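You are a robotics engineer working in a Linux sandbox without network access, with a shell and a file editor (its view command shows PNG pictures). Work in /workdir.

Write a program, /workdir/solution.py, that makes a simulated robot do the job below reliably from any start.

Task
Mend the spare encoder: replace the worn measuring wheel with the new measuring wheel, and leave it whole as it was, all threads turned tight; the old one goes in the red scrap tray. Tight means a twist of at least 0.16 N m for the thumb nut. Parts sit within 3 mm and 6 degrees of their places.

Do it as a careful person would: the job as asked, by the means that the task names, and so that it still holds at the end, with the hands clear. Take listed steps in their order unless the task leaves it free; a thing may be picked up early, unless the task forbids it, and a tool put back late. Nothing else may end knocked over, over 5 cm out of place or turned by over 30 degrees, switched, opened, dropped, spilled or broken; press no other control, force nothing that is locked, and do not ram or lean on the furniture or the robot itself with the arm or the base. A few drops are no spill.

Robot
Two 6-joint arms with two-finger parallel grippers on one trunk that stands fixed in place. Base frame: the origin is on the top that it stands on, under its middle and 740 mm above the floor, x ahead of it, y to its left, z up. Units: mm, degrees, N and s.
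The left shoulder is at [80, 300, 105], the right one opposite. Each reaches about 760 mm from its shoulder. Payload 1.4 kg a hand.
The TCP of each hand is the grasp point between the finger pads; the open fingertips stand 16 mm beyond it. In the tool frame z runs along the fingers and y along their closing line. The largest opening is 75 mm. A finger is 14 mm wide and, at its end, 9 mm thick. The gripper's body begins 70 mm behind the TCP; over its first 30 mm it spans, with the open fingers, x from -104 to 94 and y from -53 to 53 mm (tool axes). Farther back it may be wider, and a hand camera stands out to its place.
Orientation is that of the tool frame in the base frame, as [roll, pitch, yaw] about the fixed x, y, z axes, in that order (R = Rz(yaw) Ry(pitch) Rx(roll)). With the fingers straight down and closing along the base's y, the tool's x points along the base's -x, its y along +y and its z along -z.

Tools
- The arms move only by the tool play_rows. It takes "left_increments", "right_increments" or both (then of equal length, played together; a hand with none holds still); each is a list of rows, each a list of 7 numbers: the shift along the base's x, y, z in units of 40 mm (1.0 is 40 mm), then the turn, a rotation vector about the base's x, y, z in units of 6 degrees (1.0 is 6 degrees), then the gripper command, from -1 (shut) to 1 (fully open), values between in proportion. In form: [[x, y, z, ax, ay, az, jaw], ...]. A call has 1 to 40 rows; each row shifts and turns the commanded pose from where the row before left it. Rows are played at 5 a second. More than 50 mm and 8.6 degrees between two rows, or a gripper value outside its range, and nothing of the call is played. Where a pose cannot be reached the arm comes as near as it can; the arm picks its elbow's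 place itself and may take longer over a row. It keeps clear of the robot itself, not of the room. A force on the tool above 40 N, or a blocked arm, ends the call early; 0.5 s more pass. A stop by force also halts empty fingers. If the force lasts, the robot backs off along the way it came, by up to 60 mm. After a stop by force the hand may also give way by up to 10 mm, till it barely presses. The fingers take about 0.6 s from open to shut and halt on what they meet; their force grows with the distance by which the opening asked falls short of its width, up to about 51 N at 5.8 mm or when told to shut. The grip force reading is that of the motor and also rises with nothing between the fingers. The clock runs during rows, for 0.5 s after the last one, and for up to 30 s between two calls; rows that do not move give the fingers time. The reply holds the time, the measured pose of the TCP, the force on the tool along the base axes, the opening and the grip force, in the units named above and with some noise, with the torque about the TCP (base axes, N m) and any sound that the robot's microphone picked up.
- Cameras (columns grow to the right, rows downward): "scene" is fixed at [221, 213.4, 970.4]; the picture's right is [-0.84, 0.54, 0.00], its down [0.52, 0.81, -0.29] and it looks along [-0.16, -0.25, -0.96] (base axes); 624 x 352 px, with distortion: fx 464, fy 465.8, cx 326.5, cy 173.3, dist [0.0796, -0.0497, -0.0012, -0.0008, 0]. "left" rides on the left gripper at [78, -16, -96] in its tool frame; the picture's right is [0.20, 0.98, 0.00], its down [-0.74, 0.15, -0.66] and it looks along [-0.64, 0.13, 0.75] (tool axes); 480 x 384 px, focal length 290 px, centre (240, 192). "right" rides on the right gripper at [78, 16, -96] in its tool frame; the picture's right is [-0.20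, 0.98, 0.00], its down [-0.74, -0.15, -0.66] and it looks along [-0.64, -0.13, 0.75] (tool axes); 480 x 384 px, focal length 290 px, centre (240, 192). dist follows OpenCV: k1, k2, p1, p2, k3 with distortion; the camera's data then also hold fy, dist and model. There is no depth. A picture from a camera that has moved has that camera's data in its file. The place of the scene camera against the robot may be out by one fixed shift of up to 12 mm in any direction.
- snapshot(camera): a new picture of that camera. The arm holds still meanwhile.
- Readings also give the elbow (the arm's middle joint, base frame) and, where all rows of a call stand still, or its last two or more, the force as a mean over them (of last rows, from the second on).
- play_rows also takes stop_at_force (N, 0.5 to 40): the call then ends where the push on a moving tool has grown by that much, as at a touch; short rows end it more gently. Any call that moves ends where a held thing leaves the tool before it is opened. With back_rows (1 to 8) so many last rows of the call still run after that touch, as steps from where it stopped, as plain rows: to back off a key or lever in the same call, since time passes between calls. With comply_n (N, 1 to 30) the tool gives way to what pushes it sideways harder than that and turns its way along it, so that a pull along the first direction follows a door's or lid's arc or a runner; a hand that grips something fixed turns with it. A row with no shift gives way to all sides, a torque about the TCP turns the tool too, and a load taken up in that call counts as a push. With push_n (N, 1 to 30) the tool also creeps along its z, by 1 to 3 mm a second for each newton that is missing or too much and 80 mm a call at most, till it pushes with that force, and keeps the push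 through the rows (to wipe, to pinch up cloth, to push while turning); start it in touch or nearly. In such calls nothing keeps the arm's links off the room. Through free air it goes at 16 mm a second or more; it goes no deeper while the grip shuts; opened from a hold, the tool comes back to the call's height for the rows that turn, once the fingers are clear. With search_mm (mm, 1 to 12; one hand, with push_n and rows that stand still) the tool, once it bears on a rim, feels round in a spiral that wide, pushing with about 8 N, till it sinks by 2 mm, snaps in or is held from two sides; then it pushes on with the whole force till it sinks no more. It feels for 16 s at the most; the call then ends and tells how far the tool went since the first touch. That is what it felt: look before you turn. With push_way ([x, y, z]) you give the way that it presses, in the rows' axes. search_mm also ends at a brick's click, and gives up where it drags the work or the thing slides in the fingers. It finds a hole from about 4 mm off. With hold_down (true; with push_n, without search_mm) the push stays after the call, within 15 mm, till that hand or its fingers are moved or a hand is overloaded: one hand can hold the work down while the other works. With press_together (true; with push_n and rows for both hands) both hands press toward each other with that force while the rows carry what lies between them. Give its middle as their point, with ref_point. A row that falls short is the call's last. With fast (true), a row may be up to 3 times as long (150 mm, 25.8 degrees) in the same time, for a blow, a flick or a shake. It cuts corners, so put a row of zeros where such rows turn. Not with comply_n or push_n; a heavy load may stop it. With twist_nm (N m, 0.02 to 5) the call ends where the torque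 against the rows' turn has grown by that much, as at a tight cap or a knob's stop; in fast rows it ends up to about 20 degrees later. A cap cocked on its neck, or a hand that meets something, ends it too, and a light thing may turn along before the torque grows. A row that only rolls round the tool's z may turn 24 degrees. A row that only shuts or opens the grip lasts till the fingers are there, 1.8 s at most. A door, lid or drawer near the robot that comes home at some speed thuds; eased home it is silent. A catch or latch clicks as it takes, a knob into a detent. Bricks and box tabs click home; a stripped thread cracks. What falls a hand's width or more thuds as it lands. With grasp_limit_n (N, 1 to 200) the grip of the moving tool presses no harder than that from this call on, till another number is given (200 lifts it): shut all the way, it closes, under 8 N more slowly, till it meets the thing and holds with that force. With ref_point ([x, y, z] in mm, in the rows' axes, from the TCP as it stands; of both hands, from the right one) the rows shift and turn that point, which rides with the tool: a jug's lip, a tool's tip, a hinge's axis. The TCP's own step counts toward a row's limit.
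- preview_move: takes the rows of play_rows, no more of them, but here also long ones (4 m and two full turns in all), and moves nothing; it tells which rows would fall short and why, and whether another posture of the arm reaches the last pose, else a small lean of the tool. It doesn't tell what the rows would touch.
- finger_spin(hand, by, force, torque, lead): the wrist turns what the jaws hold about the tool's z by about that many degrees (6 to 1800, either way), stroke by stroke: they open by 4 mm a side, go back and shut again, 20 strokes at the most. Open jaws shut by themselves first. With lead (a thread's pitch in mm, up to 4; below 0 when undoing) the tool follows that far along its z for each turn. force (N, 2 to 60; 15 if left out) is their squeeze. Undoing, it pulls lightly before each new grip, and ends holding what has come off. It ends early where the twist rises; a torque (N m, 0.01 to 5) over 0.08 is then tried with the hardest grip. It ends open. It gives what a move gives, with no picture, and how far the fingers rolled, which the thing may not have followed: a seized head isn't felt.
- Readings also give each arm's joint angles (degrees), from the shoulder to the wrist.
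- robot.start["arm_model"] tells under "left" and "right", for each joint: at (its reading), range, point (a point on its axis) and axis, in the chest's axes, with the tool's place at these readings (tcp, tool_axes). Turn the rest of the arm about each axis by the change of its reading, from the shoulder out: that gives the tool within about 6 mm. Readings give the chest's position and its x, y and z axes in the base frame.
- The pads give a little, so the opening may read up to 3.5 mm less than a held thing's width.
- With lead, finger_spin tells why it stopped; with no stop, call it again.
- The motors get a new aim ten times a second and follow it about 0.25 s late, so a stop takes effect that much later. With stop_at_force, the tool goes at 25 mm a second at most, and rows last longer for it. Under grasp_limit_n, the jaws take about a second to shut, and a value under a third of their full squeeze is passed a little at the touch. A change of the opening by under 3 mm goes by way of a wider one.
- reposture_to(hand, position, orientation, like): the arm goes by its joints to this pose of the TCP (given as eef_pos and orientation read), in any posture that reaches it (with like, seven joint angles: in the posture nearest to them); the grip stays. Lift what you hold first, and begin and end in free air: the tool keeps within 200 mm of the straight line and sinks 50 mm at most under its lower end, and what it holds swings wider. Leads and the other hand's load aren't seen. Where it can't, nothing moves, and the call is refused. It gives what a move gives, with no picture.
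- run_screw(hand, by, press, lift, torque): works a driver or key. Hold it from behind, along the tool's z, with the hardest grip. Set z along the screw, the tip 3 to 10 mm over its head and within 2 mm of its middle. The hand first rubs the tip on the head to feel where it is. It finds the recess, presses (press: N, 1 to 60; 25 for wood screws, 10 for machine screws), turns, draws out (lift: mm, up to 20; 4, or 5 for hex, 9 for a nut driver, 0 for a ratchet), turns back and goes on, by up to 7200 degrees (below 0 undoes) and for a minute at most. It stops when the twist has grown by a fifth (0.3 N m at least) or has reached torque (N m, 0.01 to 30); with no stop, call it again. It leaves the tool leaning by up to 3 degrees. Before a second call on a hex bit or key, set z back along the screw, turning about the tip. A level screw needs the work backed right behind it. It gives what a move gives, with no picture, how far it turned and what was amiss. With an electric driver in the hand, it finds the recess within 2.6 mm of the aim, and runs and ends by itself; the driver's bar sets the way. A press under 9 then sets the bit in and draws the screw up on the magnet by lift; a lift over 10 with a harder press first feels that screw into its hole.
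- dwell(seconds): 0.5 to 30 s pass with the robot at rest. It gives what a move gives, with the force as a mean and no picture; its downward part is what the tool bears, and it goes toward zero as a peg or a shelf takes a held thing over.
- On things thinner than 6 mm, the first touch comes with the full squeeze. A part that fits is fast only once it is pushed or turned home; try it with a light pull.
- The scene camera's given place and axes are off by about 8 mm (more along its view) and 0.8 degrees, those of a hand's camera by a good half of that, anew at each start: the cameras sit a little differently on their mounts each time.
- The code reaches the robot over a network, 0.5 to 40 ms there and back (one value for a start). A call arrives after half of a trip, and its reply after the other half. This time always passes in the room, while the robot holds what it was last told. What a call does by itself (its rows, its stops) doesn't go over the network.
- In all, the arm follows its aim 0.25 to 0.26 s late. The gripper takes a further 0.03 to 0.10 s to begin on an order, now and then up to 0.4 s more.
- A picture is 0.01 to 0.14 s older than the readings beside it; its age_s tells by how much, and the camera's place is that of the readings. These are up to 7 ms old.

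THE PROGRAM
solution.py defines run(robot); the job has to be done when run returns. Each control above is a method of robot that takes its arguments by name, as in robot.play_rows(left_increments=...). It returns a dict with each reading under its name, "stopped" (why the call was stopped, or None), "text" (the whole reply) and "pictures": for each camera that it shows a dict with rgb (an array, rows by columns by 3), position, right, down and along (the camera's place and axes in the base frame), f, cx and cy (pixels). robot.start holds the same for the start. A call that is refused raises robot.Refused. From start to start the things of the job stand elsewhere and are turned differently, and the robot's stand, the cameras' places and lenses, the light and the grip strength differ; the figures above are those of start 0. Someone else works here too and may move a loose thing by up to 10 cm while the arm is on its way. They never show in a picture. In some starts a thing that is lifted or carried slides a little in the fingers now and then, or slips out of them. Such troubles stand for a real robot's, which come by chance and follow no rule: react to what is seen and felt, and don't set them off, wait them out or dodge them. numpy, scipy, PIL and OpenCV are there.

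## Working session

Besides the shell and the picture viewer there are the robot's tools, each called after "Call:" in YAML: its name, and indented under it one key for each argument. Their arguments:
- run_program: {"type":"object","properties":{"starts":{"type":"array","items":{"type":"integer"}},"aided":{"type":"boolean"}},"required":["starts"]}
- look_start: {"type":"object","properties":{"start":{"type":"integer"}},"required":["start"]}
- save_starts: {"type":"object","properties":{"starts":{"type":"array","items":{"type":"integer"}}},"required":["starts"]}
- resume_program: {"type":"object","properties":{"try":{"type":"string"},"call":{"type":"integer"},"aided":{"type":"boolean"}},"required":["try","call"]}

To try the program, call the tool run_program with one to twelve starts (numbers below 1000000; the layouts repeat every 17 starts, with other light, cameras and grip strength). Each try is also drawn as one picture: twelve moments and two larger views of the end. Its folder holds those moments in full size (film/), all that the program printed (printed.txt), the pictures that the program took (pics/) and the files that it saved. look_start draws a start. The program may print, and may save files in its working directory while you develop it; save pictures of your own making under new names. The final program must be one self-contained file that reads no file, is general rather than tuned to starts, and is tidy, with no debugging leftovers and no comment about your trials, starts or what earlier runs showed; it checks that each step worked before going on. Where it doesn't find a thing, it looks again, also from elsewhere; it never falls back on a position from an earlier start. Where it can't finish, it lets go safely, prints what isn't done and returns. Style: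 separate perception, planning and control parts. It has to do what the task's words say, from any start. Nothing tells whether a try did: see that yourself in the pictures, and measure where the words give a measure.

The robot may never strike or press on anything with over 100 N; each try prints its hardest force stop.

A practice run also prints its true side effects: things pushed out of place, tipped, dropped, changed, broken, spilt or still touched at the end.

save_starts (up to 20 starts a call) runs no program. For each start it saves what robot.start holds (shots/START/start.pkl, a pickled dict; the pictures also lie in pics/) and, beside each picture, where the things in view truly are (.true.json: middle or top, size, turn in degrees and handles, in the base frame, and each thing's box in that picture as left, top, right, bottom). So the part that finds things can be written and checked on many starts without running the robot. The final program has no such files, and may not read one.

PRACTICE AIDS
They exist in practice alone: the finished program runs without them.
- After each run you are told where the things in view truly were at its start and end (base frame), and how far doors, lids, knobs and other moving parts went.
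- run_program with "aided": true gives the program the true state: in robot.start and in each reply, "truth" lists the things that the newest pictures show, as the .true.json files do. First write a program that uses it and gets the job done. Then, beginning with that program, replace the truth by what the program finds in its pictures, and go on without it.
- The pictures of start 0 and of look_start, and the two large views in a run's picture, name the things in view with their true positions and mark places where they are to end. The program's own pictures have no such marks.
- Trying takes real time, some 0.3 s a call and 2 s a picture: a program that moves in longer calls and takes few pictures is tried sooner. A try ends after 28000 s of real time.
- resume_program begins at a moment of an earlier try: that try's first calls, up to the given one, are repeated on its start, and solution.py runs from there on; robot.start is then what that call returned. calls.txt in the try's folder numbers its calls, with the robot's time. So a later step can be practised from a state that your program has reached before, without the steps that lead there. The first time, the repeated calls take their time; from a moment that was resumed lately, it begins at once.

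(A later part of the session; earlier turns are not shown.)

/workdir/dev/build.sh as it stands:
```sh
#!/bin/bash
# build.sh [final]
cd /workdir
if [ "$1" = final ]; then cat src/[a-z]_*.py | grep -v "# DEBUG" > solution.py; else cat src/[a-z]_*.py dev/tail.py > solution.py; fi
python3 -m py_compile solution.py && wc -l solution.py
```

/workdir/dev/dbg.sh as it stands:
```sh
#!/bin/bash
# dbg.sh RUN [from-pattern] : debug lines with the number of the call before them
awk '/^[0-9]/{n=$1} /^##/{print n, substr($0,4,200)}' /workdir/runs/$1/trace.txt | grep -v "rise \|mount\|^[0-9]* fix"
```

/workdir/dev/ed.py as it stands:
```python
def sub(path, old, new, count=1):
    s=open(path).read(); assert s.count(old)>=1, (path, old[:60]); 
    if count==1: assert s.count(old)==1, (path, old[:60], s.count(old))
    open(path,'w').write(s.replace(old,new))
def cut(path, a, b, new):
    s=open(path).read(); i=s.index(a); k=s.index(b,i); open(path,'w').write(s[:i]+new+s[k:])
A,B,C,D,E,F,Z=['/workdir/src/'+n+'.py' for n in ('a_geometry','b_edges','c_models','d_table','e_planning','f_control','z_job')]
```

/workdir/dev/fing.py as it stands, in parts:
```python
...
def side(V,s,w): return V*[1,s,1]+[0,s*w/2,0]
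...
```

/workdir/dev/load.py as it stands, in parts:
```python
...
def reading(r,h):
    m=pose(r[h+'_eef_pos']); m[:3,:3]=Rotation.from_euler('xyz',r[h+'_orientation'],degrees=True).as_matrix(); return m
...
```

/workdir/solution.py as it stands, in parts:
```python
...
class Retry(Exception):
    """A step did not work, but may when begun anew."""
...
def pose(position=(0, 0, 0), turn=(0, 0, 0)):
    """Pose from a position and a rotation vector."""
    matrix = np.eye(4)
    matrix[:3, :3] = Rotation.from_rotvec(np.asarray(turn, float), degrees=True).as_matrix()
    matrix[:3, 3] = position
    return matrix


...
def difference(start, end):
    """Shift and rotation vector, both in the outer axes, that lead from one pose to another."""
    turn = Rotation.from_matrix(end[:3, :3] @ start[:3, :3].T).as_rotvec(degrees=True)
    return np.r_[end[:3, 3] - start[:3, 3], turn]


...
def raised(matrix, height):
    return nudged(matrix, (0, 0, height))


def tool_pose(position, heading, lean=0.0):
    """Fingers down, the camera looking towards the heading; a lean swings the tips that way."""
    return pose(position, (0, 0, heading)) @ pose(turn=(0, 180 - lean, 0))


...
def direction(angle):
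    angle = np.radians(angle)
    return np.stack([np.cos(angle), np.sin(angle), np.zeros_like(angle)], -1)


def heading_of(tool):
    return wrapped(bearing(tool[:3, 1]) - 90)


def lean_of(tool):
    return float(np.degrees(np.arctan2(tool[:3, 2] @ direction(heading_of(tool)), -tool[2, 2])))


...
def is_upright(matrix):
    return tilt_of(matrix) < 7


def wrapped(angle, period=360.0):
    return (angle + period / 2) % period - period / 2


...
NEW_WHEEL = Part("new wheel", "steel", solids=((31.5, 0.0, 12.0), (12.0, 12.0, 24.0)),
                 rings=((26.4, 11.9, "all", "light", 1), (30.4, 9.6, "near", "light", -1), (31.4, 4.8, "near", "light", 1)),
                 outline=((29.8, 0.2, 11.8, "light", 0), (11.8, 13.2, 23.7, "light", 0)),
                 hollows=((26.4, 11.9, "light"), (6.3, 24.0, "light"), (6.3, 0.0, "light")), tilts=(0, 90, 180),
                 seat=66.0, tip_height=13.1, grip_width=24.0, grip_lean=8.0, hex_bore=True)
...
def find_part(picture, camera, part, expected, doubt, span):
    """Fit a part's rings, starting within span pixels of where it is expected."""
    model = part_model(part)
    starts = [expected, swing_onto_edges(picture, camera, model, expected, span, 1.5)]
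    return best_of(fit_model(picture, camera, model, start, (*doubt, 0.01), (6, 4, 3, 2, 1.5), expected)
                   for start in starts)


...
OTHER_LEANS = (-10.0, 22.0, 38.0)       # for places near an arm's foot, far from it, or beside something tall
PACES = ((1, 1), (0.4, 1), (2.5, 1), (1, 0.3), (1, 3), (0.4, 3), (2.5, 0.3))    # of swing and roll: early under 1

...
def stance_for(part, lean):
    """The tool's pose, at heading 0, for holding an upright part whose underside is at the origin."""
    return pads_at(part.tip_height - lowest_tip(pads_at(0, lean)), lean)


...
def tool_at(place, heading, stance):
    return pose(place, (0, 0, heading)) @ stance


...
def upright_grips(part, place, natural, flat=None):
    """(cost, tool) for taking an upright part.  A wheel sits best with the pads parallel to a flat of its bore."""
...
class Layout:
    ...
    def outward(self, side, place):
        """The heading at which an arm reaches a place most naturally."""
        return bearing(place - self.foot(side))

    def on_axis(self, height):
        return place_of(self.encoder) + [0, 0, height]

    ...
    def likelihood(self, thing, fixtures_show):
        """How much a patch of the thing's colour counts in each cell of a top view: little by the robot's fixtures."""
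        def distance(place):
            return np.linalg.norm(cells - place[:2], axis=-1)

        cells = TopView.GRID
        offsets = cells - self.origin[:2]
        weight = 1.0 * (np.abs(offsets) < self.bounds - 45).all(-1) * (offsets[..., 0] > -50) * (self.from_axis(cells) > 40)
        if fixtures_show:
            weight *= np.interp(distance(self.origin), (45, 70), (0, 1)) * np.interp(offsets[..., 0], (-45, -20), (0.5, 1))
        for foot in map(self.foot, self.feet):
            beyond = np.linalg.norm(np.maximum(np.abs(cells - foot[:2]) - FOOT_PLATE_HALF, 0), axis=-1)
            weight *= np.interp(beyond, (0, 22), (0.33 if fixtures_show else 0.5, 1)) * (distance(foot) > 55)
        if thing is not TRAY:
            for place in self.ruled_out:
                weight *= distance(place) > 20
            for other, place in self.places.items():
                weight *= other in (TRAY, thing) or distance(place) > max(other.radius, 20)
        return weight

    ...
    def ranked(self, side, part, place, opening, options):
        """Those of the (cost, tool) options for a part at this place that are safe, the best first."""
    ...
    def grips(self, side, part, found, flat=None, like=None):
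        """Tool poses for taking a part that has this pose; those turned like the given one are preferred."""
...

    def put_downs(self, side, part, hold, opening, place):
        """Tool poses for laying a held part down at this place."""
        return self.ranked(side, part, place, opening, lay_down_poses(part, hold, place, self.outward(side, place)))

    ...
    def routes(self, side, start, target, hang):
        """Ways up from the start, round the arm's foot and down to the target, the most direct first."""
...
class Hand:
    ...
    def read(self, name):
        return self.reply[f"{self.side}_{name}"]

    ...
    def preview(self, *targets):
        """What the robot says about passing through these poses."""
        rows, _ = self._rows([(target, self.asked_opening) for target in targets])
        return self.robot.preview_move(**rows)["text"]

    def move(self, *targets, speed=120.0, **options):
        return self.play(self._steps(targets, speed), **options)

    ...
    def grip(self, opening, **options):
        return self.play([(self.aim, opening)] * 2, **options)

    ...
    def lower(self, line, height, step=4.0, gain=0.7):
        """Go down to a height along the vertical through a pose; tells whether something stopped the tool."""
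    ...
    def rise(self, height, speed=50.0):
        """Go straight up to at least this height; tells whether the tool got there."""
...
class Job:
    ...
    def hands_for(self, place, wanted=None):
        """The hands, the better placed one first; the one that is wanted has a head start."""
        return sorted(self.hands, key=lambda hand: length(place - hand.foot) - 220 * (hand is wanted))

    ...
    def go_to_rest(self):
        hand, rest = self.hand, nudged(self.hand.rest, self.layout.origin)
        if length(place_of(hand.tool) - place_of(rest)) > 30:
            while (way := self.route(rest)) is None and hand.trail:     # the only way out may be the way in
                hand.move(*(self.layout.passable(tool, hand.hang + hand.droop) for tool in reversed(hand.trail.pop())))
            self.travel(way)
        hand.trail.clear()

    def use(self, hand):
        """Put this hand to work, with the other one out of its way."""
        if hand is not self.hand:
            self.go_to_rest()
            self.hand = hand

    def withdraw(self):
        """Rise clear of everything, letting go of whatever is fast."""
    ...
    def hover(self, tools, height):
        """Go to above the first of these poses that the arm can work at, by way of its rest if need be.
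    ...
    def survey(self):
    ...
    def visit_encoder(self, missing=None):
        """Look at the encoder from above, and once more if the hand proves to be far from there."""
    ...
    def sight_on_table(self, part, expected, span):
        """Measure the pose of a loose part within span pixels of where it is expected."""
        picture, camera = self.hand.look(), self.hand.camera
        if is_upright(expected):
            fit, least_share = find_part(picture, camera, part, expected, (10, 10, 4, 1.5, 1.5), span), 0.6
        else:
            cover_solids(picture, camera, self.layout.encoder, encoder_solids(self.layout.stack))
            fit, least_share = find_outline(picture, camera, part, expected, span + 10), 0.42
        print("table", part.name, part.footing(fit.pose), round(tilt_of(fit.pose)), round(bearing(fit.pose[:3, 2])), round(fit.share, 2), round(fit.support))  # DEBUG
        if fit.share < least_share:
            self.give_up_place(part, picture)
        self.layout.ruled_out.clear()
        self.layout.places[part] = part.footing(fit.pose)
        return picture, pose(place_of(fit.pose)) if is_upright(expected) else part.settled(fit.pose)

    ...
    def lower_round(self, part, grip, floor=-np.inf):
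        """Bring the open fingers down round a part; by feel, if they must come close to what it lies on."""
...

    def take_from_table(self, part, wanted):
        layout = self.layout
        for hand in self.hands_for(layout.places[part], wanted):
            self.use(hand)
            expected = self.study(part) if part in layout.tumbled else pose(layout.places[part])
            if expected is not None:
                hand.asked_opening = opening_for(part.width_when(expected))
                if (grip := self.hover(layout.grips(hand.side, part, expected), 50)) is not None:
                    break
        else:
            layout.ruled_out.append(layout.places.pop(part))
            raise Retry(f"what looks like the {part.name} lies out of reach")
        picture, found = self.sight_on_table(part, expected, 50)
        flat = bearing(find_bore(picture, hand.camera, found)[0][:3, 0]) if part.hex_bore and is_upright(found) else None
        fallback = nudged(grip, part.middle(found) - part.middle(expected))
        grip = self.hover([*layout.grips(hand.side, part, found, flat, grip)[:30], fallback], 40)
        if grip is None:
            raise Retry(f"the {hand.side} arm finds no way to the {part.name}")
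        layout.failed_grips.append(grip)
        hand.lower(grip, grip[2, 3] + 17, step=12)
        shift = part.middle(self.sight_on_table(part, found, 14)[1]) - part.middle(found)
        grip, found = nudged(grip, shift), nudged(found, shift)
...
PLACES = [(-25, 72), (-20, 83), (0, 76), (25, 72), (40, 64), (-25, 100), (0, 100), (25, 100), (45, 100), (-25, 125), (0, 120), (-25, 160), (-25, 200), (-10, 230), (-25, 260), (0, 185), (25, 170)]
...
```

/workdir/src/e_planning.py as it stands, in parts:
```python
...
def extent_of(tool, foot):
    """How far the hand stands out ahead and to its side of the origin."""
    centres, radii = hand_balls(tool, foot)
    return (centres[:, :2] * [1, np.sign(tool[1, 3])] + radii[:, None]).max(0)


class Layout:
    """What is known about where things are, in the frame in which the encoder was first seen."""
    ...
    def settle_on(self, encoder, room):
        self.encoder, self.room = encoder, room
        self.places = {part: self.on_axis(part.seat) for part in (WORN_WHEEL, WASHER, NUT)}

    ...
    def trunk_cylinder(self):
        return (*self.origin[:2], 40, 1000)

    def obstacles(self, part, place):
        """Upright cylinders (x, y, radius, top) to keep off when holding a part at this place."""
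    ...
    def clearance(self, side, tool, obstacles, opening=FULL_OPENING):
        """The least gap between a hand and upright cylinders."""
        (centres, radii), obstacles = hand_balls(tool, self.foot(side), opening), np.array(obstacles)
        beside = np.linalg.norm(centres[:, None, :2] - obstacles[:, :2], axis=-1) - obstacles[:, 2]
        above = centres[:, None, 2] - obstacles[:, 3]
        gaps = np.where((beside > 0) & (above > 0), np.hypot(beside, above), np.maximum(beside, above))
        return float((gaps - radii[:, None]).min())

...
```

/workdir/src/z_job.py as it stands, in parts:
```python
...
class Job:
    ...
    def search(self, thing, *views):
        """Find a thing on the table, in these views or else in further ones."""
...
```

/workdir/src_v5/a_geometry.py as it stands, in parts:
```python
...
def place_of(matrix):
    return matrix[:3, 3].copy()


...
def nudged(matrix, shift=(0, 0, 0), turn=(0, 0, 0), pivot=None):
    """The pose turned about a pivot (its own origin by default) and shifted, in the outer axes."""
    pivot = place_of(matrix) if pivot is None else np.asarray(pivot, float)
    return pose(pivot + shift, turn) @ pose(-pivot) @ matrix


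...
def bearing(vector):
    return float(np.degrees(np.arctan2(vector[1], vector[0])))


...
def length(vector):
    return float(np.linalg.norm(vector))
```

View /workdir/dev/v.png

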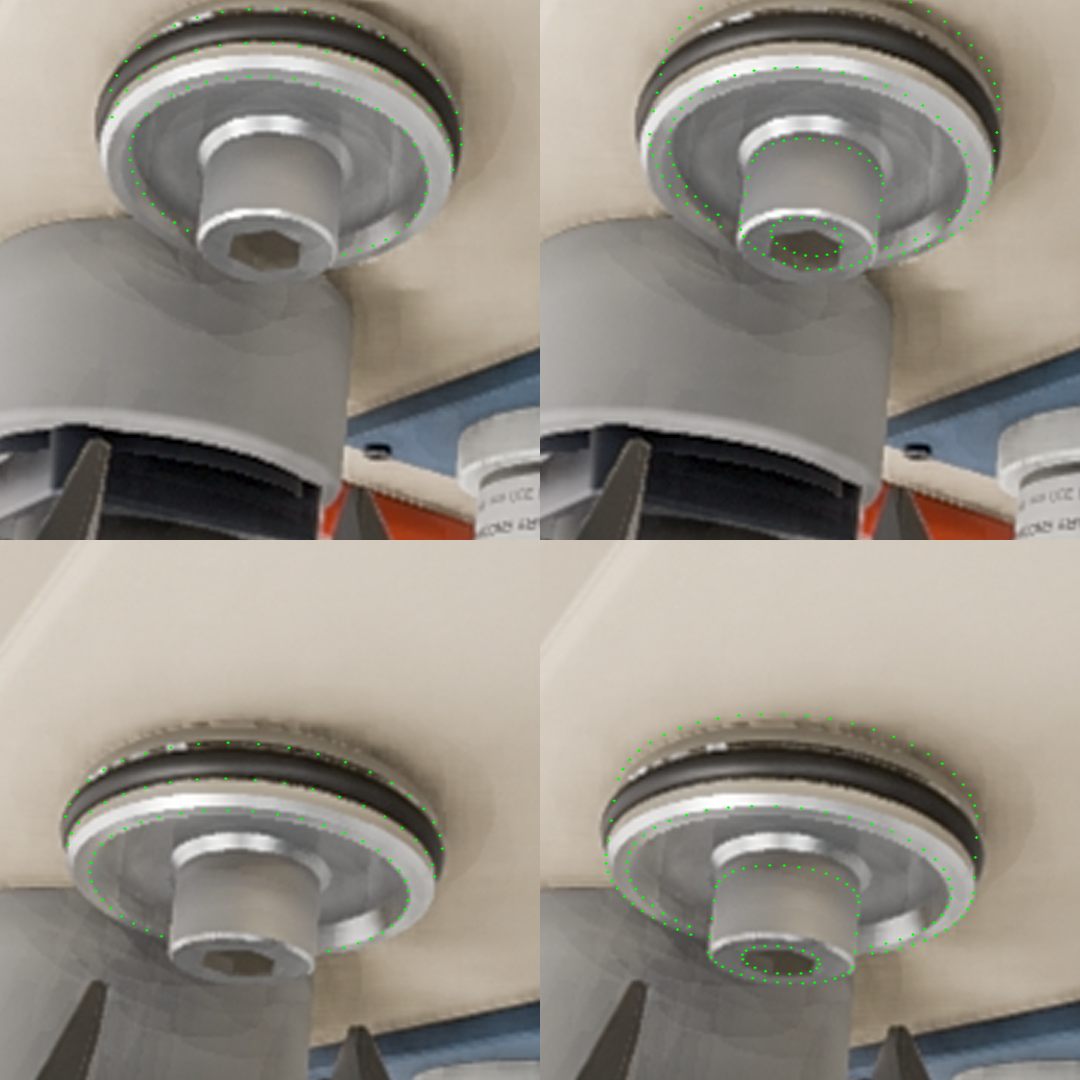

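```bash
cd /workdir; cat > /tmp/e4.py <<'EOF'
exec(open('/workdir/dev/ed.py').read())
sub(Z, '''            fit, least_share = find_part(picture, camera, part, expected, (10, 10, 4, 1.5, 1.5), span), 0.6
''', '''            fit = find_part(picture, camera, part, expected, (10, 10, 4, 1.5, 1.5), span)
            least_share = np.interp(lean_of(self.hand.tool), (10, 35), (0.6, 0.45))     # a flat view blurs the rings
''')
EOF
python3 /tmp/e4.py; cat > dev/reach.py <<'EOF'

# practice only: can the hands get down to a wheel at these places (no wheel is there)?
def _job(robot):
    job = Job(robot); job.survey(); layout = job.layout
    job.visit_encoder()
    for xy in PLACES:
        place = np.r_[xy, 0.0] + layout.origin; n0 = len(robot.log); note = ''; layout.failed_grips.clear()
        for attempt in range(3):
            try:
                for hand in job.hands_for(place, job.fitter):
                    job.use(hand); hand.asked_opening = 40
                    tools = layout.grips(hand.side, NEW_WHEEL, pose(place))
                    note += f' {hand.side[0]}{len(tools)}'
                    if (grip := job.hover(tools, 50)) is not None: break
                else: note += ' NONE'; break
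                layout.failed_grips.append(grip)
                note += f' h{wrapped(heading_of(grip) - layout.outward(hand.side, place)):.0f} l{lean_of(grip):.0f}'
                job.lower_round(NEW_WHEEL, raised(grip, 3)); hand.rise(grip[2, 3] + 20)
                park = layout.on_axis(0) + (120, 60, 0)
                if job.hover([raised(tool_pose(park, layout.outward(hand.side, park) + t, lean_of(grip)), 30) for t in (0, -30, 30, -60, 60)], 30) is None: raise Retry('no park')
                note += ' OK'; break
            except Retry as reason:
                note += f' FAIL({str(reason)[-45:]})'
                try: job.withdraw()
                except Retry: pass
        try: job.withdraw(); job.go_to_rest()
        except Retry as reason: note += f' STUCK {str(reason)[:90]}'
        lean = [o['text'].split('leant on something')[1][:12] for _, _, o in robot.log[n0:] if 'leant' in o.get('text', '')]
        print('Place', xy, note, len(robot.log) - n0, lean or '')
EOF
cat > dev/breach.sh <<'EOF'
#!/bin/bash
cd /workdir; dev/build.sh; echo "PLACES = $1" >> solution.py; cat dev/reach.py >> solution.py; python3 -m py_compile solution.py
EOF
chmod +x dev/breach.sh; dev/breach.sh "[(-25, 72), (-20, 83), (0, 76), (25, 72), (40, 64), (-25, 100), (0, 100), (25, 100), (45, 100), (-25, 125), (0, 120), (-1, 140), (14, 150), (-25, 160), (-25, 200), (0, 185), (25, 170), (32, 167)]"
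```

```text
1895 solution.py
```

Call:
run_program:
  starts: [317,334,351]
  aided: true

```text
start 317: the program ran to its end; ended at 520 s after 1030 calls; force stops 0; side effects: none; picture: runs/031_start317/film.png
truly, at the start (base frame, mm): new measuring wheel middle [217.0, 192.0, 12.0], turned -105.0 degrees; thumb nut middle [130.0, 30.0, 111.0], turned -90.0 degrees; worn measuring wheel middle [130.0, 30.0, 78.0], turned -90.0 degrees; red scrap tray top [222.0, -135.0, 4.0], turned -84.0 degrees; scrap tray middle [222.0, -135.0, 14.0], turned -84.0 degrees
truly, at the end (base frame, mm): new measuring wheel middle [217.0, 192.0, 12.0], turned -105.0 degrees; clamp washer middle [130.0, 30.0, 95.0], turned -90.0 degrees; thumb nut middle [130.0, 30.0, 111.0], turned -90.0 degrees; worn measuring wheel middle [130.0, 30.0, 78.0], turned -90.0 degrees; red scrap tray top [222.0, -135.0, 4.0], turned -84.0 degrees; scrap tray middle [222.0, -135.0, 14.0], turned -84.0 degrees
Place (-25, 72)  l14 h45 l38 OK 22 
Place (-20, 83)  l18 h30 l38 OK 18 
Place (0, 76)  l13 h30 l38 OK 17 
Place (25, 72)  l9 r7 NONE 16 
Place (40, 64)  l7 h-45 l38 OK 18 
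Place (-25, 100)  l31 h30 l38 OK 46 
Place (0, 100)  l26 h-75 l-10 FAIL(e left arm did not get through (out of reach)) l26 h45 l38 OK 49 
Place (25, 100)  l25 h-105 l-10 OK 22 
Place (45, 100)  l26 h45 l38 OK 17 
Place (-25, 125)  l41 h-60 l8 OK 20 
Place (0, 120)  l35 h-60 l-10 OK 106 
Place (-1, 140)  l45 h-90 l8 OK 17 
Place (14, 150)  l45 h-60 l8 OK 18 
Place (-25, 160)  l47 h-45 l8 OK 17 
Place (-25, 200)  l44 h-60 l8 OK 17 
Place (0, 185)  l41 h-60 l-10 OK 98 
Place (25, 170)  l39 r43 h105 l-10 FAIL(no park) l39 r43 h-45 l38 FAIL(the fingers did not get down to the new wheel) l39 r43 h105 l-10 FAIL(no park) 426 
Place (32, 167)  l39 r44 NONE 81

start 334: the program ran to its end; ended at 476 s after 969 calls; force stops 0; side effects: none; picture: runs/031_start334/film.png
truly, at the start (base frame, mm): new measuring wheel middle [217.0, 192.0, 12.0], turned -105.0 degrees; clamp washer middle [130.0, 30.0, 95.0], turned -90.0 degrees; thumb nut middle [130.0, 30.0, 111.0], turned -90.0 degrees; worn measuring wheel middle [130.0, 30.0, 78.0], turned -90.0 degrees; red scrap tray top [222.0, -135.0, 4.0], turned -84.0 degrees; scrap tray middle [222.0, -135.0, 14.0], turned -84.0 degrees
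truly, at the end (base frame, mm): new measuring wheel middle [217.0, 192.0, 12.0], turned -105.0 degrees; clamp washer middle [130.0, 30.0, 95.0], turned -90.0 degrees; thumb nut middle [130.0, 30.0, 111.0], turned -90.0 degrees; worn measuring wheel middle [130.0, 30.0, 78.0], turned -90.0 degrees; red scrap tray top [222.0, -135.0, 4.0], turned -84.0 degrees; scrap tray middle [222.0, -135.0, 14.0], turned -84.0 degrees
Place (-25, 72)  l14 FAIL(e left arm did not get through (out of reach)) l14 h45 l38 OK 20 
Place (-20, 83)  l18 h30 l38 OK 17 
Place (0, 76)  l13 h30 l38 OK 17 
Place (25, 72)  l9 r7 NONE 42 
Place (40, 64)  l8 h-30 l38 OK 16 
Place (-25, 100)  l31 h30 l38 OK 44 
Place (0, 100)  l26 h-75 l-10 OK 24 
Place (25, 100)  l25 h-105 l-10 OK 18 
Place (45, 100)  l26 h45 l38 OK 16 
Place (-25, 125)  l41 h-60 l8 OK 17 
Place (0, 120)  l35 h-60 l-10 OK 105 
Place (-1, 140)  l45 h-90 l8 OK 16 
Place (14, 150)  l45 h-45 l-10 OK 93 [', up to 15 N']
Place (-25, 160)  l47 h-45 l8 OK 16 
Place (-25, 200)  l44 h-60 l8 OK 16 
Place (0, 185)  l41 h-60 l-10 OK 91 
Place (25, 170)  l39 h-45 l-10 FAIL(the fingers did not get down to the new wheel) l39 r43 h-30 l22 FAIL(the fingers did not get down to the new wheel) l39 r43 h105 l-10 FAIL(no park) 317 
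Place (32, 167)  l39 r44 NONE 79

start 351: the program ran to its end; ended at 500 s after 1031 calls; force stops 0; side effects: none; picture: runs/031_start351/film.png
truly, at the start (base frame, mm): new measuring wheel middle [217.0, 192.0, 12.0], turned -105.0 degrees; thumb nut middle [130.0, 30.0, 111.0], turned -90.0 degrees; worn measuring wheel middle [130.0, 30.0, 78.0], turned -90.0 degrees; red scrap tray top [222.0, -135.0, 4.0], turned -84.0 degrees; scrap tray middle [222.0, -135.0, 14.0], turned -84.0 degrees
truly, at the end (base frame, mm): new measuring wheel middle [217.0, 192.0, 12.0], turned -105.0 degrees; clamp washer middle [130.0, 30.0, 95.0], turned -90.0 degrees; thumb nut middle [130.0, 30.0, 111.0], turned -90.0 degrees; worn measuring wheel middle [130.0, 30.0, 78.0], turned -90.0 degrees; red scrap tray top [222.0, -135.0, 4.0], turned -84.0 degrees; scrap tray middle [222.0, -135.0, 14.0], turned -84.0 degrees
Place (-25, 72)  l14 h45 l38 OK 22 
Place (-20, 83)  l18 h30 l38 OK 17 
Place (0, 76)  l13 h30 l38 OK 16 
Place (25, 72)  l9 r7 NONE 16 
Place (40, 64)  l8 h-30 l38 OK 17 
Place (-25, 100)  l31 h30 l38 OK 45 
Place (0, 100)  l26 h-75 l-10 FAIL(e left arm did not get through (out of reach)) l26 h-105 l-10 OK 93 
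Place (25, 100)  l25 h-105 l-10 OK 22 
Place (45, 100)  l26 h45 l38 OK 17 
Place (-25, 125)  l41 h-60 l8 OK 17 
Place (0, 120)  l35 h-60 l-10 OK 106 
Place (-1, 140)  l45 h-90 l8 OK 17 
Place (14, 150)  l45 h-60 l8 OK 21 
Place (-25, 160)  l47 h-45 l8 OK 17 
Place (-25, 200)  l44 h-60 l8 OK 18 
Place (0, 185)  l41 h-60 l-10 OK 92 
Place (25, 170)  l39 r43 h105 l-10 FAIL(no park) l39 r43 h-45 l38 FAIL(the fingers did not get down to the new wheel) l39 r43 h105 l-10 FAIL(no park) 381 
Place (32, 167)  l39 r44 NONE 92
```

```bash
cd /workdir; awk '/Place \(25, 170\)/{f=1} f' runs/031_start317/trace.txt | grep " left hand" | cut -c1-200 | sed 's/preview<route<hover left hand//' | head -12; cat > dev/t55.py <<'EOF'
exec(open('/workdir/dev/load.py').read())
feet={'left':np.array([60,300,0.]),'right':np.array([60,-300,0.])}; rest=tool_pose((304.7,295.8,127),0)
lay=Layout(feet,extent_of(rest,feet['left'])); lay.settle_on(pose((130,30,0),(0,0,90)),None); print(lay.bounds)
for xy in ((32,167),(14,150),(25,147),(45,153)):
    print(xy)
    for t in lay.grips('left',NEW_WHEEL,pose((*xy,0)))[:8]:
        print('  h',round(wrapped(heading_of(t)-lay.outward('left',np.r_[xy,0]))),'l',round(lean_of(t)),'post',round(lay.clearance('left',t,[lay.trunk_cylinder()])),'all',round(lay.clearance('left',t,lay.obstacles(NEW_WHEEL,np.r_[xy,0]),40)))
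EOF
python3 dev/t55.py; for r in 029_start313 025_start245; do dev/dbg.sh $r | grep "hover left \[ *[0-9]\{1,2\}\.[0-9] *1[4-9]"; done
```

```text
950  would fall short: row 16, 17, 18, 19 (row 16: the arm would meet the robot's body; short by 44.0 mm and 0.0 degrees; no clear posture reaches the last pose from here)
951  would fall short: row 16, 18, 19 (row 16: the arm would meet the robot's body; short by 45.0 mm and 0.0 degrees; no clear posture reaches the last pose from here)
952  would fall short: row 16, 17, 18, 19 (row 16: the arm would meet the robot's body; short by 42.0 mm and 0.0 degrees; no clear posture reaches the last pose from here;
953  would fall short: row 16, 17, 18, 19 (row 16: the arm would meet the robot's body; short by 44.0 mm and 0.0 degrees; no clear posture reaches the last pose from here)
954  would fall short: row 16, 17, 18, 19 (row 16: the arm would meet the robot's body; short by 45.0 mm and 0.0 degrees; no clear posture reaches the last pose from here)
955  would fall short: row 16, 19 (row 16: the arm would meet the robot's body; short by 45.0 mm and 0.0 degrees; no clear posture reaches the last pose from here)
956  would fall short: row 16, 18, 19 (row 16: the arm would meet the robot's body; short by 45.0 mm and 0.0 degrees; no clear posture reaches the last pose from here)
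957  would fall short: row 16, 17, 18, 19 (row 16: the arm would meet the robot's body; short by 44.0 mm and 0.0 degrees; no clear posture reaches the last pose from here)
958  would fall short: row 16, 17, 18, 19 (row 16: the arm would meet the robot's body; short by 44.0 mm and 0.0 degrees; no clear posture reaches the last pose from here)
959  would fall short: row 16, 17, 18, 19 (row 16: the arm would meet the robot's body; short by 45.0 mm and 0.0 degrees; no clear posture reaches the last pose from here)
960  would fall short: row 16, 17, 18, 19 (row 16: the arm would meet the robot's body; short by 45.0 mm and 0.0 degrees; no clear posture reaches the last pose from here)
961  would fall short: row 16, 17, 18, 19 (row 16: the arm would meet the robot's body; short by 45.0 mm and 0.0 degrees; no clear posture reaches the last pose from here)
[479.69 405.8 ]
(32, 167)
  h -45 l 8 post 19 all 2
  h 45 l 8 post 17 all 1
  h -45 l -10 post 10 all 10
  h 60 l 8 post 22 all -2
  h -60 l 8 post 24 all -4
  h 45 l -10 post 6 all 6
  h 60 l -10 post 29 all 6
  h -60 l -10 post 33 all 5
(14, 150)
  h -75 l 8 post 19 all 15
  h -60 l 8 post 14 all 14
  h -90 l 8 post 24 all 14
  h -105 l 8 post 29 all 14
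  h -45 l -10 post 20 all 20
  h -60 l -10 post 41 all 27
  h -45 l 8 post 8 all 8
  h 105 l 8 post 13 all 11
(25, 147)
  h -90 l 8 post 16 all 15
  h 105 l 8 post 16 all 12
  h 90 l 8 post 11 all 11
  h -75 l 8 post 10 all 10
  h -60 l -10 post 23 all 23
  h -105 l 8 post 21 all 11
  h -75 l -10 post 43 all 20
  h 75 l 8 post 6 all 6
(45, 153)
  h 45 l 8 post 15 all 11
  h 60 l 8 post 21 all 9
  h -60 l 8 post 7 all 7
  h -75 l 8 post 12 all 7
  h 75 l 8 post 27 all 7
  h 90 l 8 post 32 all 7
  h -90 l 8 post 17 all 7
  h -45 l 8 post 4 all 4
198 hover left [ 24.6 169.8  29.9] heading -45 lean 8 rank 0
201 hover left [ 17.1 163.7  32.7] heading -52 lean 8 rank 0
198 hover left [ 38.7 167.8  29.9] heading -61 lean 8 rank 0
```

```bash
cd /workdir; cat > dev/t56.py <<'EOF'
exec(open('/workdir/dev/load.py').read())
import re
foot=np.array([60,300,0.])
def show(t): return f"{np.round(place_of(t))} h{wrapped(heading_of(t)-bearing(place_of(t)-foot)):.0f} l{lean_of(t):.0f}"
for run,idx in (('031_start317',range(950,958)),):
    L=pickle.load(open(f'/workdir/runs/{run}/log.pkl','rb'))
    for i in idx:
        last=[o for n,k,o in L[:i] if 'left_eef_pos' in o][-1]; p=reading(last,'left'); P=[]
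        for r in L[i][1]['left_increments']: p=nudged(p,np.array(r[:3])*40,np.array(r[3:6])*6); P.append(p)
        print(run,i,show(P[-4]),L[i][2]['text'][:400])
for f in sorted(glob.glob('/workdir/runs/0[23]*/trace.txt')):
    T=open(f).read()
    for l in T.split('\n'):
        m=re.search(r'grasp<take_from.* l d\[.*? p\[(.*?)\] o\[(.*?)\]',l)
        if m:
            t=reading({'l_eef_pos':eval(m.group(1)),'l_orientation':eval(m.group(2))},'l')
            if length(place_of(t)[:2]-foot[:2])<150: print(f.split('/')[-2],show(t),re.findall(r'new m \[.*?\]',T)[0], re.findall(r'## encoder.*',T)[0])
for r in ('031_start317','031_start334','031_start351'): 
    T=open(f'/workdir/runs/{r}/trace.txt').read(); print(re.findall(r'## encoder.*',T),re.findall(r'## fix.*',T))
EOF
python3 dev/t56.py
```

```text
031_start317 950 [ 38. 181.  29.] h-46 l8 left hand would fall short: row 16, 17, 18, 19 (row 16: the arm would meet the robot's body; short by 44.0 mm and 0.0 degrees; no clear posture reaches the last pose from here)
031_start317 951 [ 36. 181.  29.] h45 l6 left hand would fall short: row 16, 18, 19 (row 16: the arm would meet the robot's body; short by 45.0 mm and 0.0 degrees; no clear posture reaches the last pose from here)
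031_start317 952 [ 35. 179.  29.] h-45 l-10 left hand would fall short: row 16, 17, 18, 19 (row 16: the arm would meet the robot's body; short by 42.0 mm and 0.0 degrees; no clear posture reaches the last pose from here; it does with the tool turned by [8.0, -12.0, -1.0] degrees about the base axes)
031_start317 953 [ 36. 181.  29.] h60 l6 left hand would fall short: row 16, 17, 18, 19 (row 16: the arm would meet the robot's body; short by 44.0 mm and 0.0 degrees; no clear posture reaches the last pose from here)
031_start317 954 [ 38. 180.  29.] h-61 l9 left hand would fall short: row 16, 17, 18, 19 (row 16: the arm would meet the robot's body; short by 45.0 mm and 0.0 degrees; no clear posture reaches the last pose from here)
031_start317 955 [ 38. 178.  29.] h44 l-12 left hand would fall short: row 16, 19 (row 16: the arm would meet the robot's body; short by 45.0 mm and 0.0 degrees; no clear posture reaches the last pose from here)
031_start317 956 [ 38. 179.  29.] h59 l-12 left hand would fall short: row 16, 18, 19 (row 16: the arm would meet the robot's body; short by 45.0 mm and 0.0 degrees; no clear posture reaches the last pose from here)
031_start317 957 [ 35. 179.  29.] h-60 l-9 left hand would fall short: row 16, 17, 18, 19 (row 16: the arm would meet the robot's body; short by 44.0 mm and 0.0 degrees; no clear posture reaches the last pose from here)
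021_start210 [109. 178.  38.] h60 l8 new m [122, 191, 12] ## encoder [124.  47.   0.]
022_start221 [151. 185.  30.] h-51 l9 new m [151, 184, 12] ## encoder [133.  27.   0.]
022_start227 [114. 184.  40.] h58 l-10 new m [122, 191, 12] ## encoder [143.   30.6   0. ]
022_start231 [166. 234.  30.] h-78 l9 new m [165, 234, 12] ## encoder [126.  21.   0.]
025_start244 [115. 184.  33.] h61 l-11 new m [122, 191, 12] ## encoder [128.  31.   0.] [-1.  2.  0.]
025_start248 [164. 234.  31.] h71 l-11 new m [165, 234, 12] ## encoder [152.  13.   0.] [ 20.8 -17.6   0. ]
026_start231 [163. 233.  31.] h57 l8 new m [165, 234, 12] ## encoder [126.  21.   0.] [ -3. -10.   0.]
026_start244 [116. 184.  33.] h71 l-11 new m [122, 191, 12] ## encoder [128.  31.   0.] [-1.  2.  0.]
026_start251 [ 31. 163.  36.] h-52 l-10 new m [14, 150, 12] ## encoder [126.3  16.3   0. ] [ -3.3 -12.7   0. ]
026_start255 [150. 185.  31.] h-51 l9 new m [151, 184, 12] ## encoder [120.  30.   0.] [-9.  0.  0.]
028_start302 [ 30. 163.  32.] h-37 l8 new m [14, 150, 12] ## encoder [127.7  33.7   0. ] [-3.  4.  0.]
029_start312 [116. 184.  33.] h70 l-12 new m [122, 191, 12] ## encoder [108.  31.   0.] [-24.8   0.    0. ]
029_start316 [126. 180.  31.] h60 l7 new m [165, 234, 12] ## encoder [127.  42.   0.] [-3. 12.  0.]
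029_start316 [136. 181.  31.] h55 l8 new m [165, 234, 12] ## encoder [127.  42.   0.] [-3. 12.  0.]
029_start319 [ 31. 167.  36.] h-54 l8 new m [14, 150, 12] ## encoder [139.  38.   0.] [8.2 9.8 0. ]
029_start320 [104. 163.  31.] h59 l-8 new m [12, 148, 12] ## encoder [120.  20.   0.] [-11. -10.   0.]
['## encoder [129.  11.   0.] [ -1. -18.   0.]'] ['## fix [ -5.6 -28.5  -1.2  -0.9  -2.1  -1.1] 0.97 60']
['## encoder [138.7  34.7   0. ] [9. 4. 0.]'] ['## fix [ 4.5 -5.3 -2.  -0.6 -2.2  1.1] 0.94 63']
['## encoder [117.  23.   0.] [-13.  -8.   0.]'] ['## fix [-17.8 -16.5  -0.8  -0.8  -2.4  -0.8] 0.96 65']
```

```bash
cd /workdir; dev/build.sh; cat >> solution.py <<'EOF'

def _job(robot):
    job = Job(robot); layout = job.layout; layout.settle_on(pose((130, 30, 0), (0, 0, 90)), None); layout.places = {}
    hand = job.hand; hand.asked_opening = 33; hand.grip(33); leans = (-40, -30, -20, -10, 8)
    for xy in PLACES[int(robot.start['pictures']['scene']['rgb'].sum()) % 1::1]:
        place = np.r_[xy, 0.0]; nat = layout.outward('left', place); lines = []
        for lean in leans:
            row = ''
            for turn in range(-90, 91, 15):
                tool = tool_at(place, nat + turn, stance_for(NEW_WHEEL, lean)); c = '.'
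                for way in layout.routes('left', hand.tool, raised(tool, 50), 24):
                    v = hand.preview(*way, tool)
                    if 'short' not in v: c = '#'; break
                    if 'no clear posture' in v: c = 'j' if 'joint' in v else '.'; break
                    c = '?'
                    if len(row) % 2: break
                row += c
            lines.append(f'{lean}:{row}')
        print('Place', xy, ' '.join(lines))
PLACES = [(38, 181), (60, 180), (45, 188), (20, 188), (5, 200), (100, 190), (115, 205), (135, 235), (-5, 230)]
EOF
python3 -m py_compile solution.py
```

```text
1895 solution.py
```

Call:
run_program:
  starts: [317]
  aided: true

```text
start 317: the program ran to its end; ended at 42 s after 802 calls; force stops 0; side effects: none; picture: runs/032_start317/film.png
truly, at the start (base frame, mm): new measuring wheel middle [217.0, 192.0, 12.0], turned -105.0 degrees; thumb nut middle [130.0, 30.0, 111.0], turned -90.0 degrees; worn measuring wheel middle [130.0, 30.0, 78.0], turned -90.0 degrees; red scrap tray top [222.0, -135.0, 4.0], turned -84.0 degrees; scrap tray middle [222.0, -135.0, 14.0], turned -84.0 degrees
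truly, at the end (base frame, mm): new measuring wheel middle [217.0, 192.0, 12.0], turned -105.0 degrees; thumb nut middle [130.0, 30.0, 111.0], turned -90.0 degrees; worn measuring wheel middle [130.0, 30.0, 78.0], turned -90.0 degrees; red scrap tray top [222.0, -135.0, 4.0], turned -84.0 degrees; scrap tray middle [222.0, -135.0, 14.0], turned -84.0 degrees
Place (38, 181) -40:...?...j.j... -30:............. -20:............. -10:............. 8:.............
Place (60, 180) -40:......j?j.... -30:.......?..... -20:......?...... -10:............. 8:.............
Place (45, 188) -40:.......jjj... -30:............. -20:............. -10:............. 8:.............
Place (20, 188) -40:..?#?........ -30:..?#?........ -20:...##........ -10:............. 8:.............
Place (5, 200) -40:.?#???....... -30:.?#?#??...... -20:.?#.......... -10:..#.......... 8:.............
Place (100, 190) -40:....jj?##??.. -30:......?##?... -20:......?##?... -10:.......##?... 8:........#....
Place (115, 205) -40:....j.?####?. -30:......?####?. -20:.......####.. -10:........###.. 8:........##...
Place (135, 235) -40:....######### -30:.....#######. -20:.......####?. -10:........##?.. 8:.............
Place (-5, 230) -40:jj###??...... -30:jj....?...... -20:j............ -10:............. 8:.............
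```

```bash
cd /workdir; grep -n "def way_out\|def pull_clear\|def hooks" src/*.py; cat > /tmp/e5.py <<'EOF'
exec(open('/workdir/dev/ed.py').read())
sub(E, '''PACES = (''', '''PULL, HOOK_RADIUS, HOOK_OPENING = 45.0, 23.0, 2.0   # for drawing a wheel out of a corner by the groove round its hub
TABLE_BACK = -55.0
PACES = (''')
sub(E, '''(offsets[..., 0] > -50)''', '''(offsets[..., 0] > TABLE_BACK + 5)''')
sub(E, '''    def put_downs(self''', '''    def way_out(self, part, place):
        """The level direction in which a part gets farthest from all that stands round it."""
        def room(way):
            spots = place[:2] + np.outer((0.3, 0.6, 1.0), PULL * way[:2])
            gaps = np.linalg.norm(spots[:, None] - obstacles[:, :2], axis=-1) - obstacles[:, 2]
            return np.minimum(gaps.min(1), 2 * (spots[:, 0] - self.origin[0] - TABLE_BACK)).sum()

        obstacles = np.array(self.obstacles(part, place))
        return max(direction(np.arange(0.0, 360, 15)), key=room)

    def hooks(self, side, part, place, way):
        """Tool poses with the fingertips just over the groove of a wheel, on this side of its hub."""
        options = upright_grips(part, place + HOOK_RADIUS * way, self.outward(side, place))
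        return self.ranked(side, part, place, HOOK_OPENING, options)

    def put_downs(self''')
sub(Z, '''    def take_from_table(self, part, wanted):
''', '''    def pull_clear(self, part):
        """Draw a wheel that no grip reaches along the table; tells whether the fingertips could get to it."""
        hand, layout, place = self.hand, self.layout, self.layout.places[part]
        way, hand.asked_opening = layout.way_out(part, place), HOOK_OPENING
        hook = self.hover(layout.hooks(hand.side, part, place, way), 40)
        if hook is None:
            return False
        hook = nudged(hook, place_of(self.sight_on_table(part, pose(place), 50)[1]) - place)
        hand.lower(hook, hook[2, 3] + 14, step=12)
        hand.lower(hook, hook[2, 3] - 9, step=4)
        print("hooked", difference(hand.tool, hook), round(hand.surplus, 1), way)  # DEBUG
        hand.move(nudged(hand.aim, PULL * way), speed=30)
        layout.places[part] += 0.8 * PULL * way
        self.withdraw()
        return True

    def take_from_table(self, part, wanted):
''')
sub(Z, '''                    break
        else:
            layout.ruled_out.append(layout.places.pop(part))
''', '''                    break
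            if part.hex_bore and (expected is None or is_upright(expected)) and self.pull_clear(part):
                raise Retry(f"the {part.name} had first to be drawn out of a corner")
        else:
            layout.ruled_out.append(layout.places.pop(part))
''')
EOF
python3 /tmp/e5.py; dev/build.sh; cat >> solution.py <<'EOF'

def _job(robot):
    job = Job(robot); job.survey(); layout = job.layout; job.visit_encoder()
    def truth(): return [(x['centre'], x['tilt']) for x in robot.snapshot(camera='left')['truth'] if x['name'].startswith('new')]
    for k in range(2):
        try:
            before = layout.places[NEW_WHEEL] - layout.origin; way = layout.way_out(NEW_WHEEL, layout.places[NEW_WHEEL])
            done = job.pull_clear(NEW_WHEEL)
            print('Pulled', done, before, way, layout.places[NEW_WHEEL] - layout.origin, truth())
        except Retry as reason: print('Failed', reason); job.withdraw()
    job.go_to_rest()
EOF
python3 -m py_compile solution.py
```

```text
1930 solution.py
```

Call:
run_program:
  starts: [313,302,322,312,316]
  aided: true

```text
start 313: the program ran to its end; ended at 45 s after 63 calls; force stops 0; side effects: none; picture: runs/033_start313/film.png
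truly, at the start (base frame, mm): new measuring wheel middle [32.0, 167.0, 12.0], turned -81.0 degrees; thumb nut middle [130.0, 30.0, 111.0], turned -90.0 degrees; worn measuring wheel middle [130.0, 30.0, 78.0], turned -90.0 degrees; red scrap tray top [203.0, -133.0, 4.0], turned -91.0 degrees; scrap tray middle [203.0, -133.0, 14.0], turned -91.0 degrees
truly, at the end (base frame, mm): new measuring wheel middle [30.0, 162.0, 12.0], turned -81.0 degrees; thumb nut middle [130.0, 30.0, 111.0], turned -90.0 degrees; worn measuring wheel middle [130.0, 30.0, 78.0], turned -90.0 degrees; red scrap tray top [203.0, -133.0, 4.0], turned -91.0 degrees; scrap tray middle [203.0, -133.0, 14.0], turned -91.0 degrees
Pulled True [ 31.9 167.    0. ] [-0.3 -1.   0. ] [ 15.3 127.    0.4] [([30.0, 162.0, 12.0], 0)]
Failed the new wheel is not where it was

start 302: the program ran to its end; ended at 39 s after 60 calls; force stops 0; side effects: none; picture: runs/033_start302/film.png
truly, at the start (base frame, mm): new measuring wheel middle [14.0, 150.0, 12.0], turned -34.0 degrees; thumb nut middle [130.0, 30.0, 111.0], turned -90.0 degrees; worn measuring wheel middle [130.0, 30.0, 78.0], turned -90.0 degrees; red scrap tray top [229.0, -109.0, 4.0], turned -109.0 degrees; scrap tray middle [229.0, -109.0, 14.0], turned -109.0 degrees
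truly, at the end (base frame, mm): new measuring wheel middle [6.0, 143.0, 12.0], turned -32.0 degrees; thumb nut middle [130.0, 30.0, 111.0], turned -90.0 degrees; worn measuring wheel middle [130.0, 30.0, 78.0], turned -90.0 degrees; red scrap tray top [229.0, -109.0, 4.0], turned -109.0 degrees; scrap tray middle [229.0, -109.0, 14.0], turned -109.0 degrees
Pulled True [ 15.4 149.6   0. ] [-0.7 -0.7  0. ] [ -0.8 121.8   5.1] [([6.0, 143.0, 12.0], 0)]
Failed the new wheel is not where it was

start 322: the program ran to its end; ended at 51 s after 65 calls; force stops 0; side effects: none; picture: runs/033_start322/film.png
truly, at the start (base frame, mm): new measuring wheel middle [45.0, 153.0, 12.0], turned -36.0 degrees; thumb nut middle [130.0, 30.0, 111.0], turned -90.0 degrees; worn measuring wheel middle [130.0, 30.0, 78.0], turned -90.0 degrees; red scrap tray top [167.0, -160.0, 4.0], turned -97.0 degrees; scrap tray middle [167.0, -160.0, 14.0], turned -97.0 degrees
truly, at the end (base frame, mm): new measuring wheel middle [6.0, 127.0, 12.0], turned -35.0 degrees; thumb nut middle [130.0, 30.0, 111.0], turned -90.0 degrees; worn measuring wheel middle [130.0, 30.0, 78.0], turned -90.0 degrees; red scrap tray top [167.0, -160.0, 4.0], turned -97.0 degrees; scrap tray middle [167.0, -160.0, 14.0], turned -97.0 degrees
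Pulled True [ 46. 150.   0.] [-0.7 -0.7  0. ] [ 12.8 125.7   0. ] [([28.0, 131.0, 12.0], 0)]
Pulled True [ 12.8 125.7   0. ] [-1.  -0.3  0. ] [-14.1 121.2   0.5] [([6.0, 127.0, 12.0], 0)]

start 312: the program ran to its end; ended at 48 s after 41 calls; force stops 0; side effects: none; picture: runs/033_start312/film.png
truly, at the start (base frame, mm): new measuring wheel middle [122.0, 191.0, 12.0], turned -83.0 degrees; thumb nut middle [130.0, 30.0, 111.0], turned -90.0 degrees; worn measuring wheel middle [130.0, 30.0, 78.0], turned -90.0 degrees; red scrap tray top [222.0, -146.0, 4.0], turned -88.0 degrees; scrap tray middle [222.0, -146.0, 14.0], turned -88.0 degrees
truly, at the end (base frame, mm): new measuring wheel middle [171.0, 189.0, 12.0], turned -83.0 degrees; thumb nut middle [130.0, 30.0, 111.0], turned -90.0 degrees; worn measuring wheel middle [130.0, 30.0, 78.0], turned -90.0 degrees; red scrap tray top [222.0, -146.0, 4.0], turned -88.0 degrees; scrap tray middle [222.0, -146.0, 14.0], turned -88.0 degrees
Pulled True [125.3 193.    0. ] [ 0.9 -0.5  0. ] [161.6 173.2  -1.4] [([143.0, 176.0, 12.0], 0)]
Pulled True [161.6 173.2  -1.4] [0.9 0.5 0. ] [181.5 194.7  -2.7] [([171.0, 189.0, 12.0], 0)]

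start 316: the program ran to its end; ended at 34 s after 25 calls; force stops 0; side effects: none; picture: runs/033_start316/film.png
truly, at the start (base frame, mm): new measuring wheel middle [165.0, 234.0, 12.0], turned -79.0 degrees; thumb nut middle [130.0, 30.0, 111.0], turned -90.0 degrees; worn measuring wheel middle [130.0, 30.0, 78.0], turned -90.0 degrees; red scrap tray top [239.0, -118.0, 4.0], turned -91.0 degrees; scrap tray middle [239.0, -118.0, 14.0], turned -91.0 degrees
truly, at the end (base frame, mm): new measuring wheel middle [181.0, 230.0, 12.0], turned -81.0 degrees; thumb nut middle [130.0, 30.0, 111.0], turned -90.0 degrees; worn measuring wheel middle [130.0, 30.0, 78.0], turned -90.0 degrees; red scrap tray top [239.0, -118.0, 4.0], turned -91.0 degrees; scrap tray middle [239.0, -118.0, 14.0], turned -91.0 degrees
Pulled True [161.5 226.    0. ] [ 1.  -0.3  0. ] [199.7 225.   -3.4] [([181.0, 230.0, 12.0], 0)]
Failed the new wheel is not where it was
```

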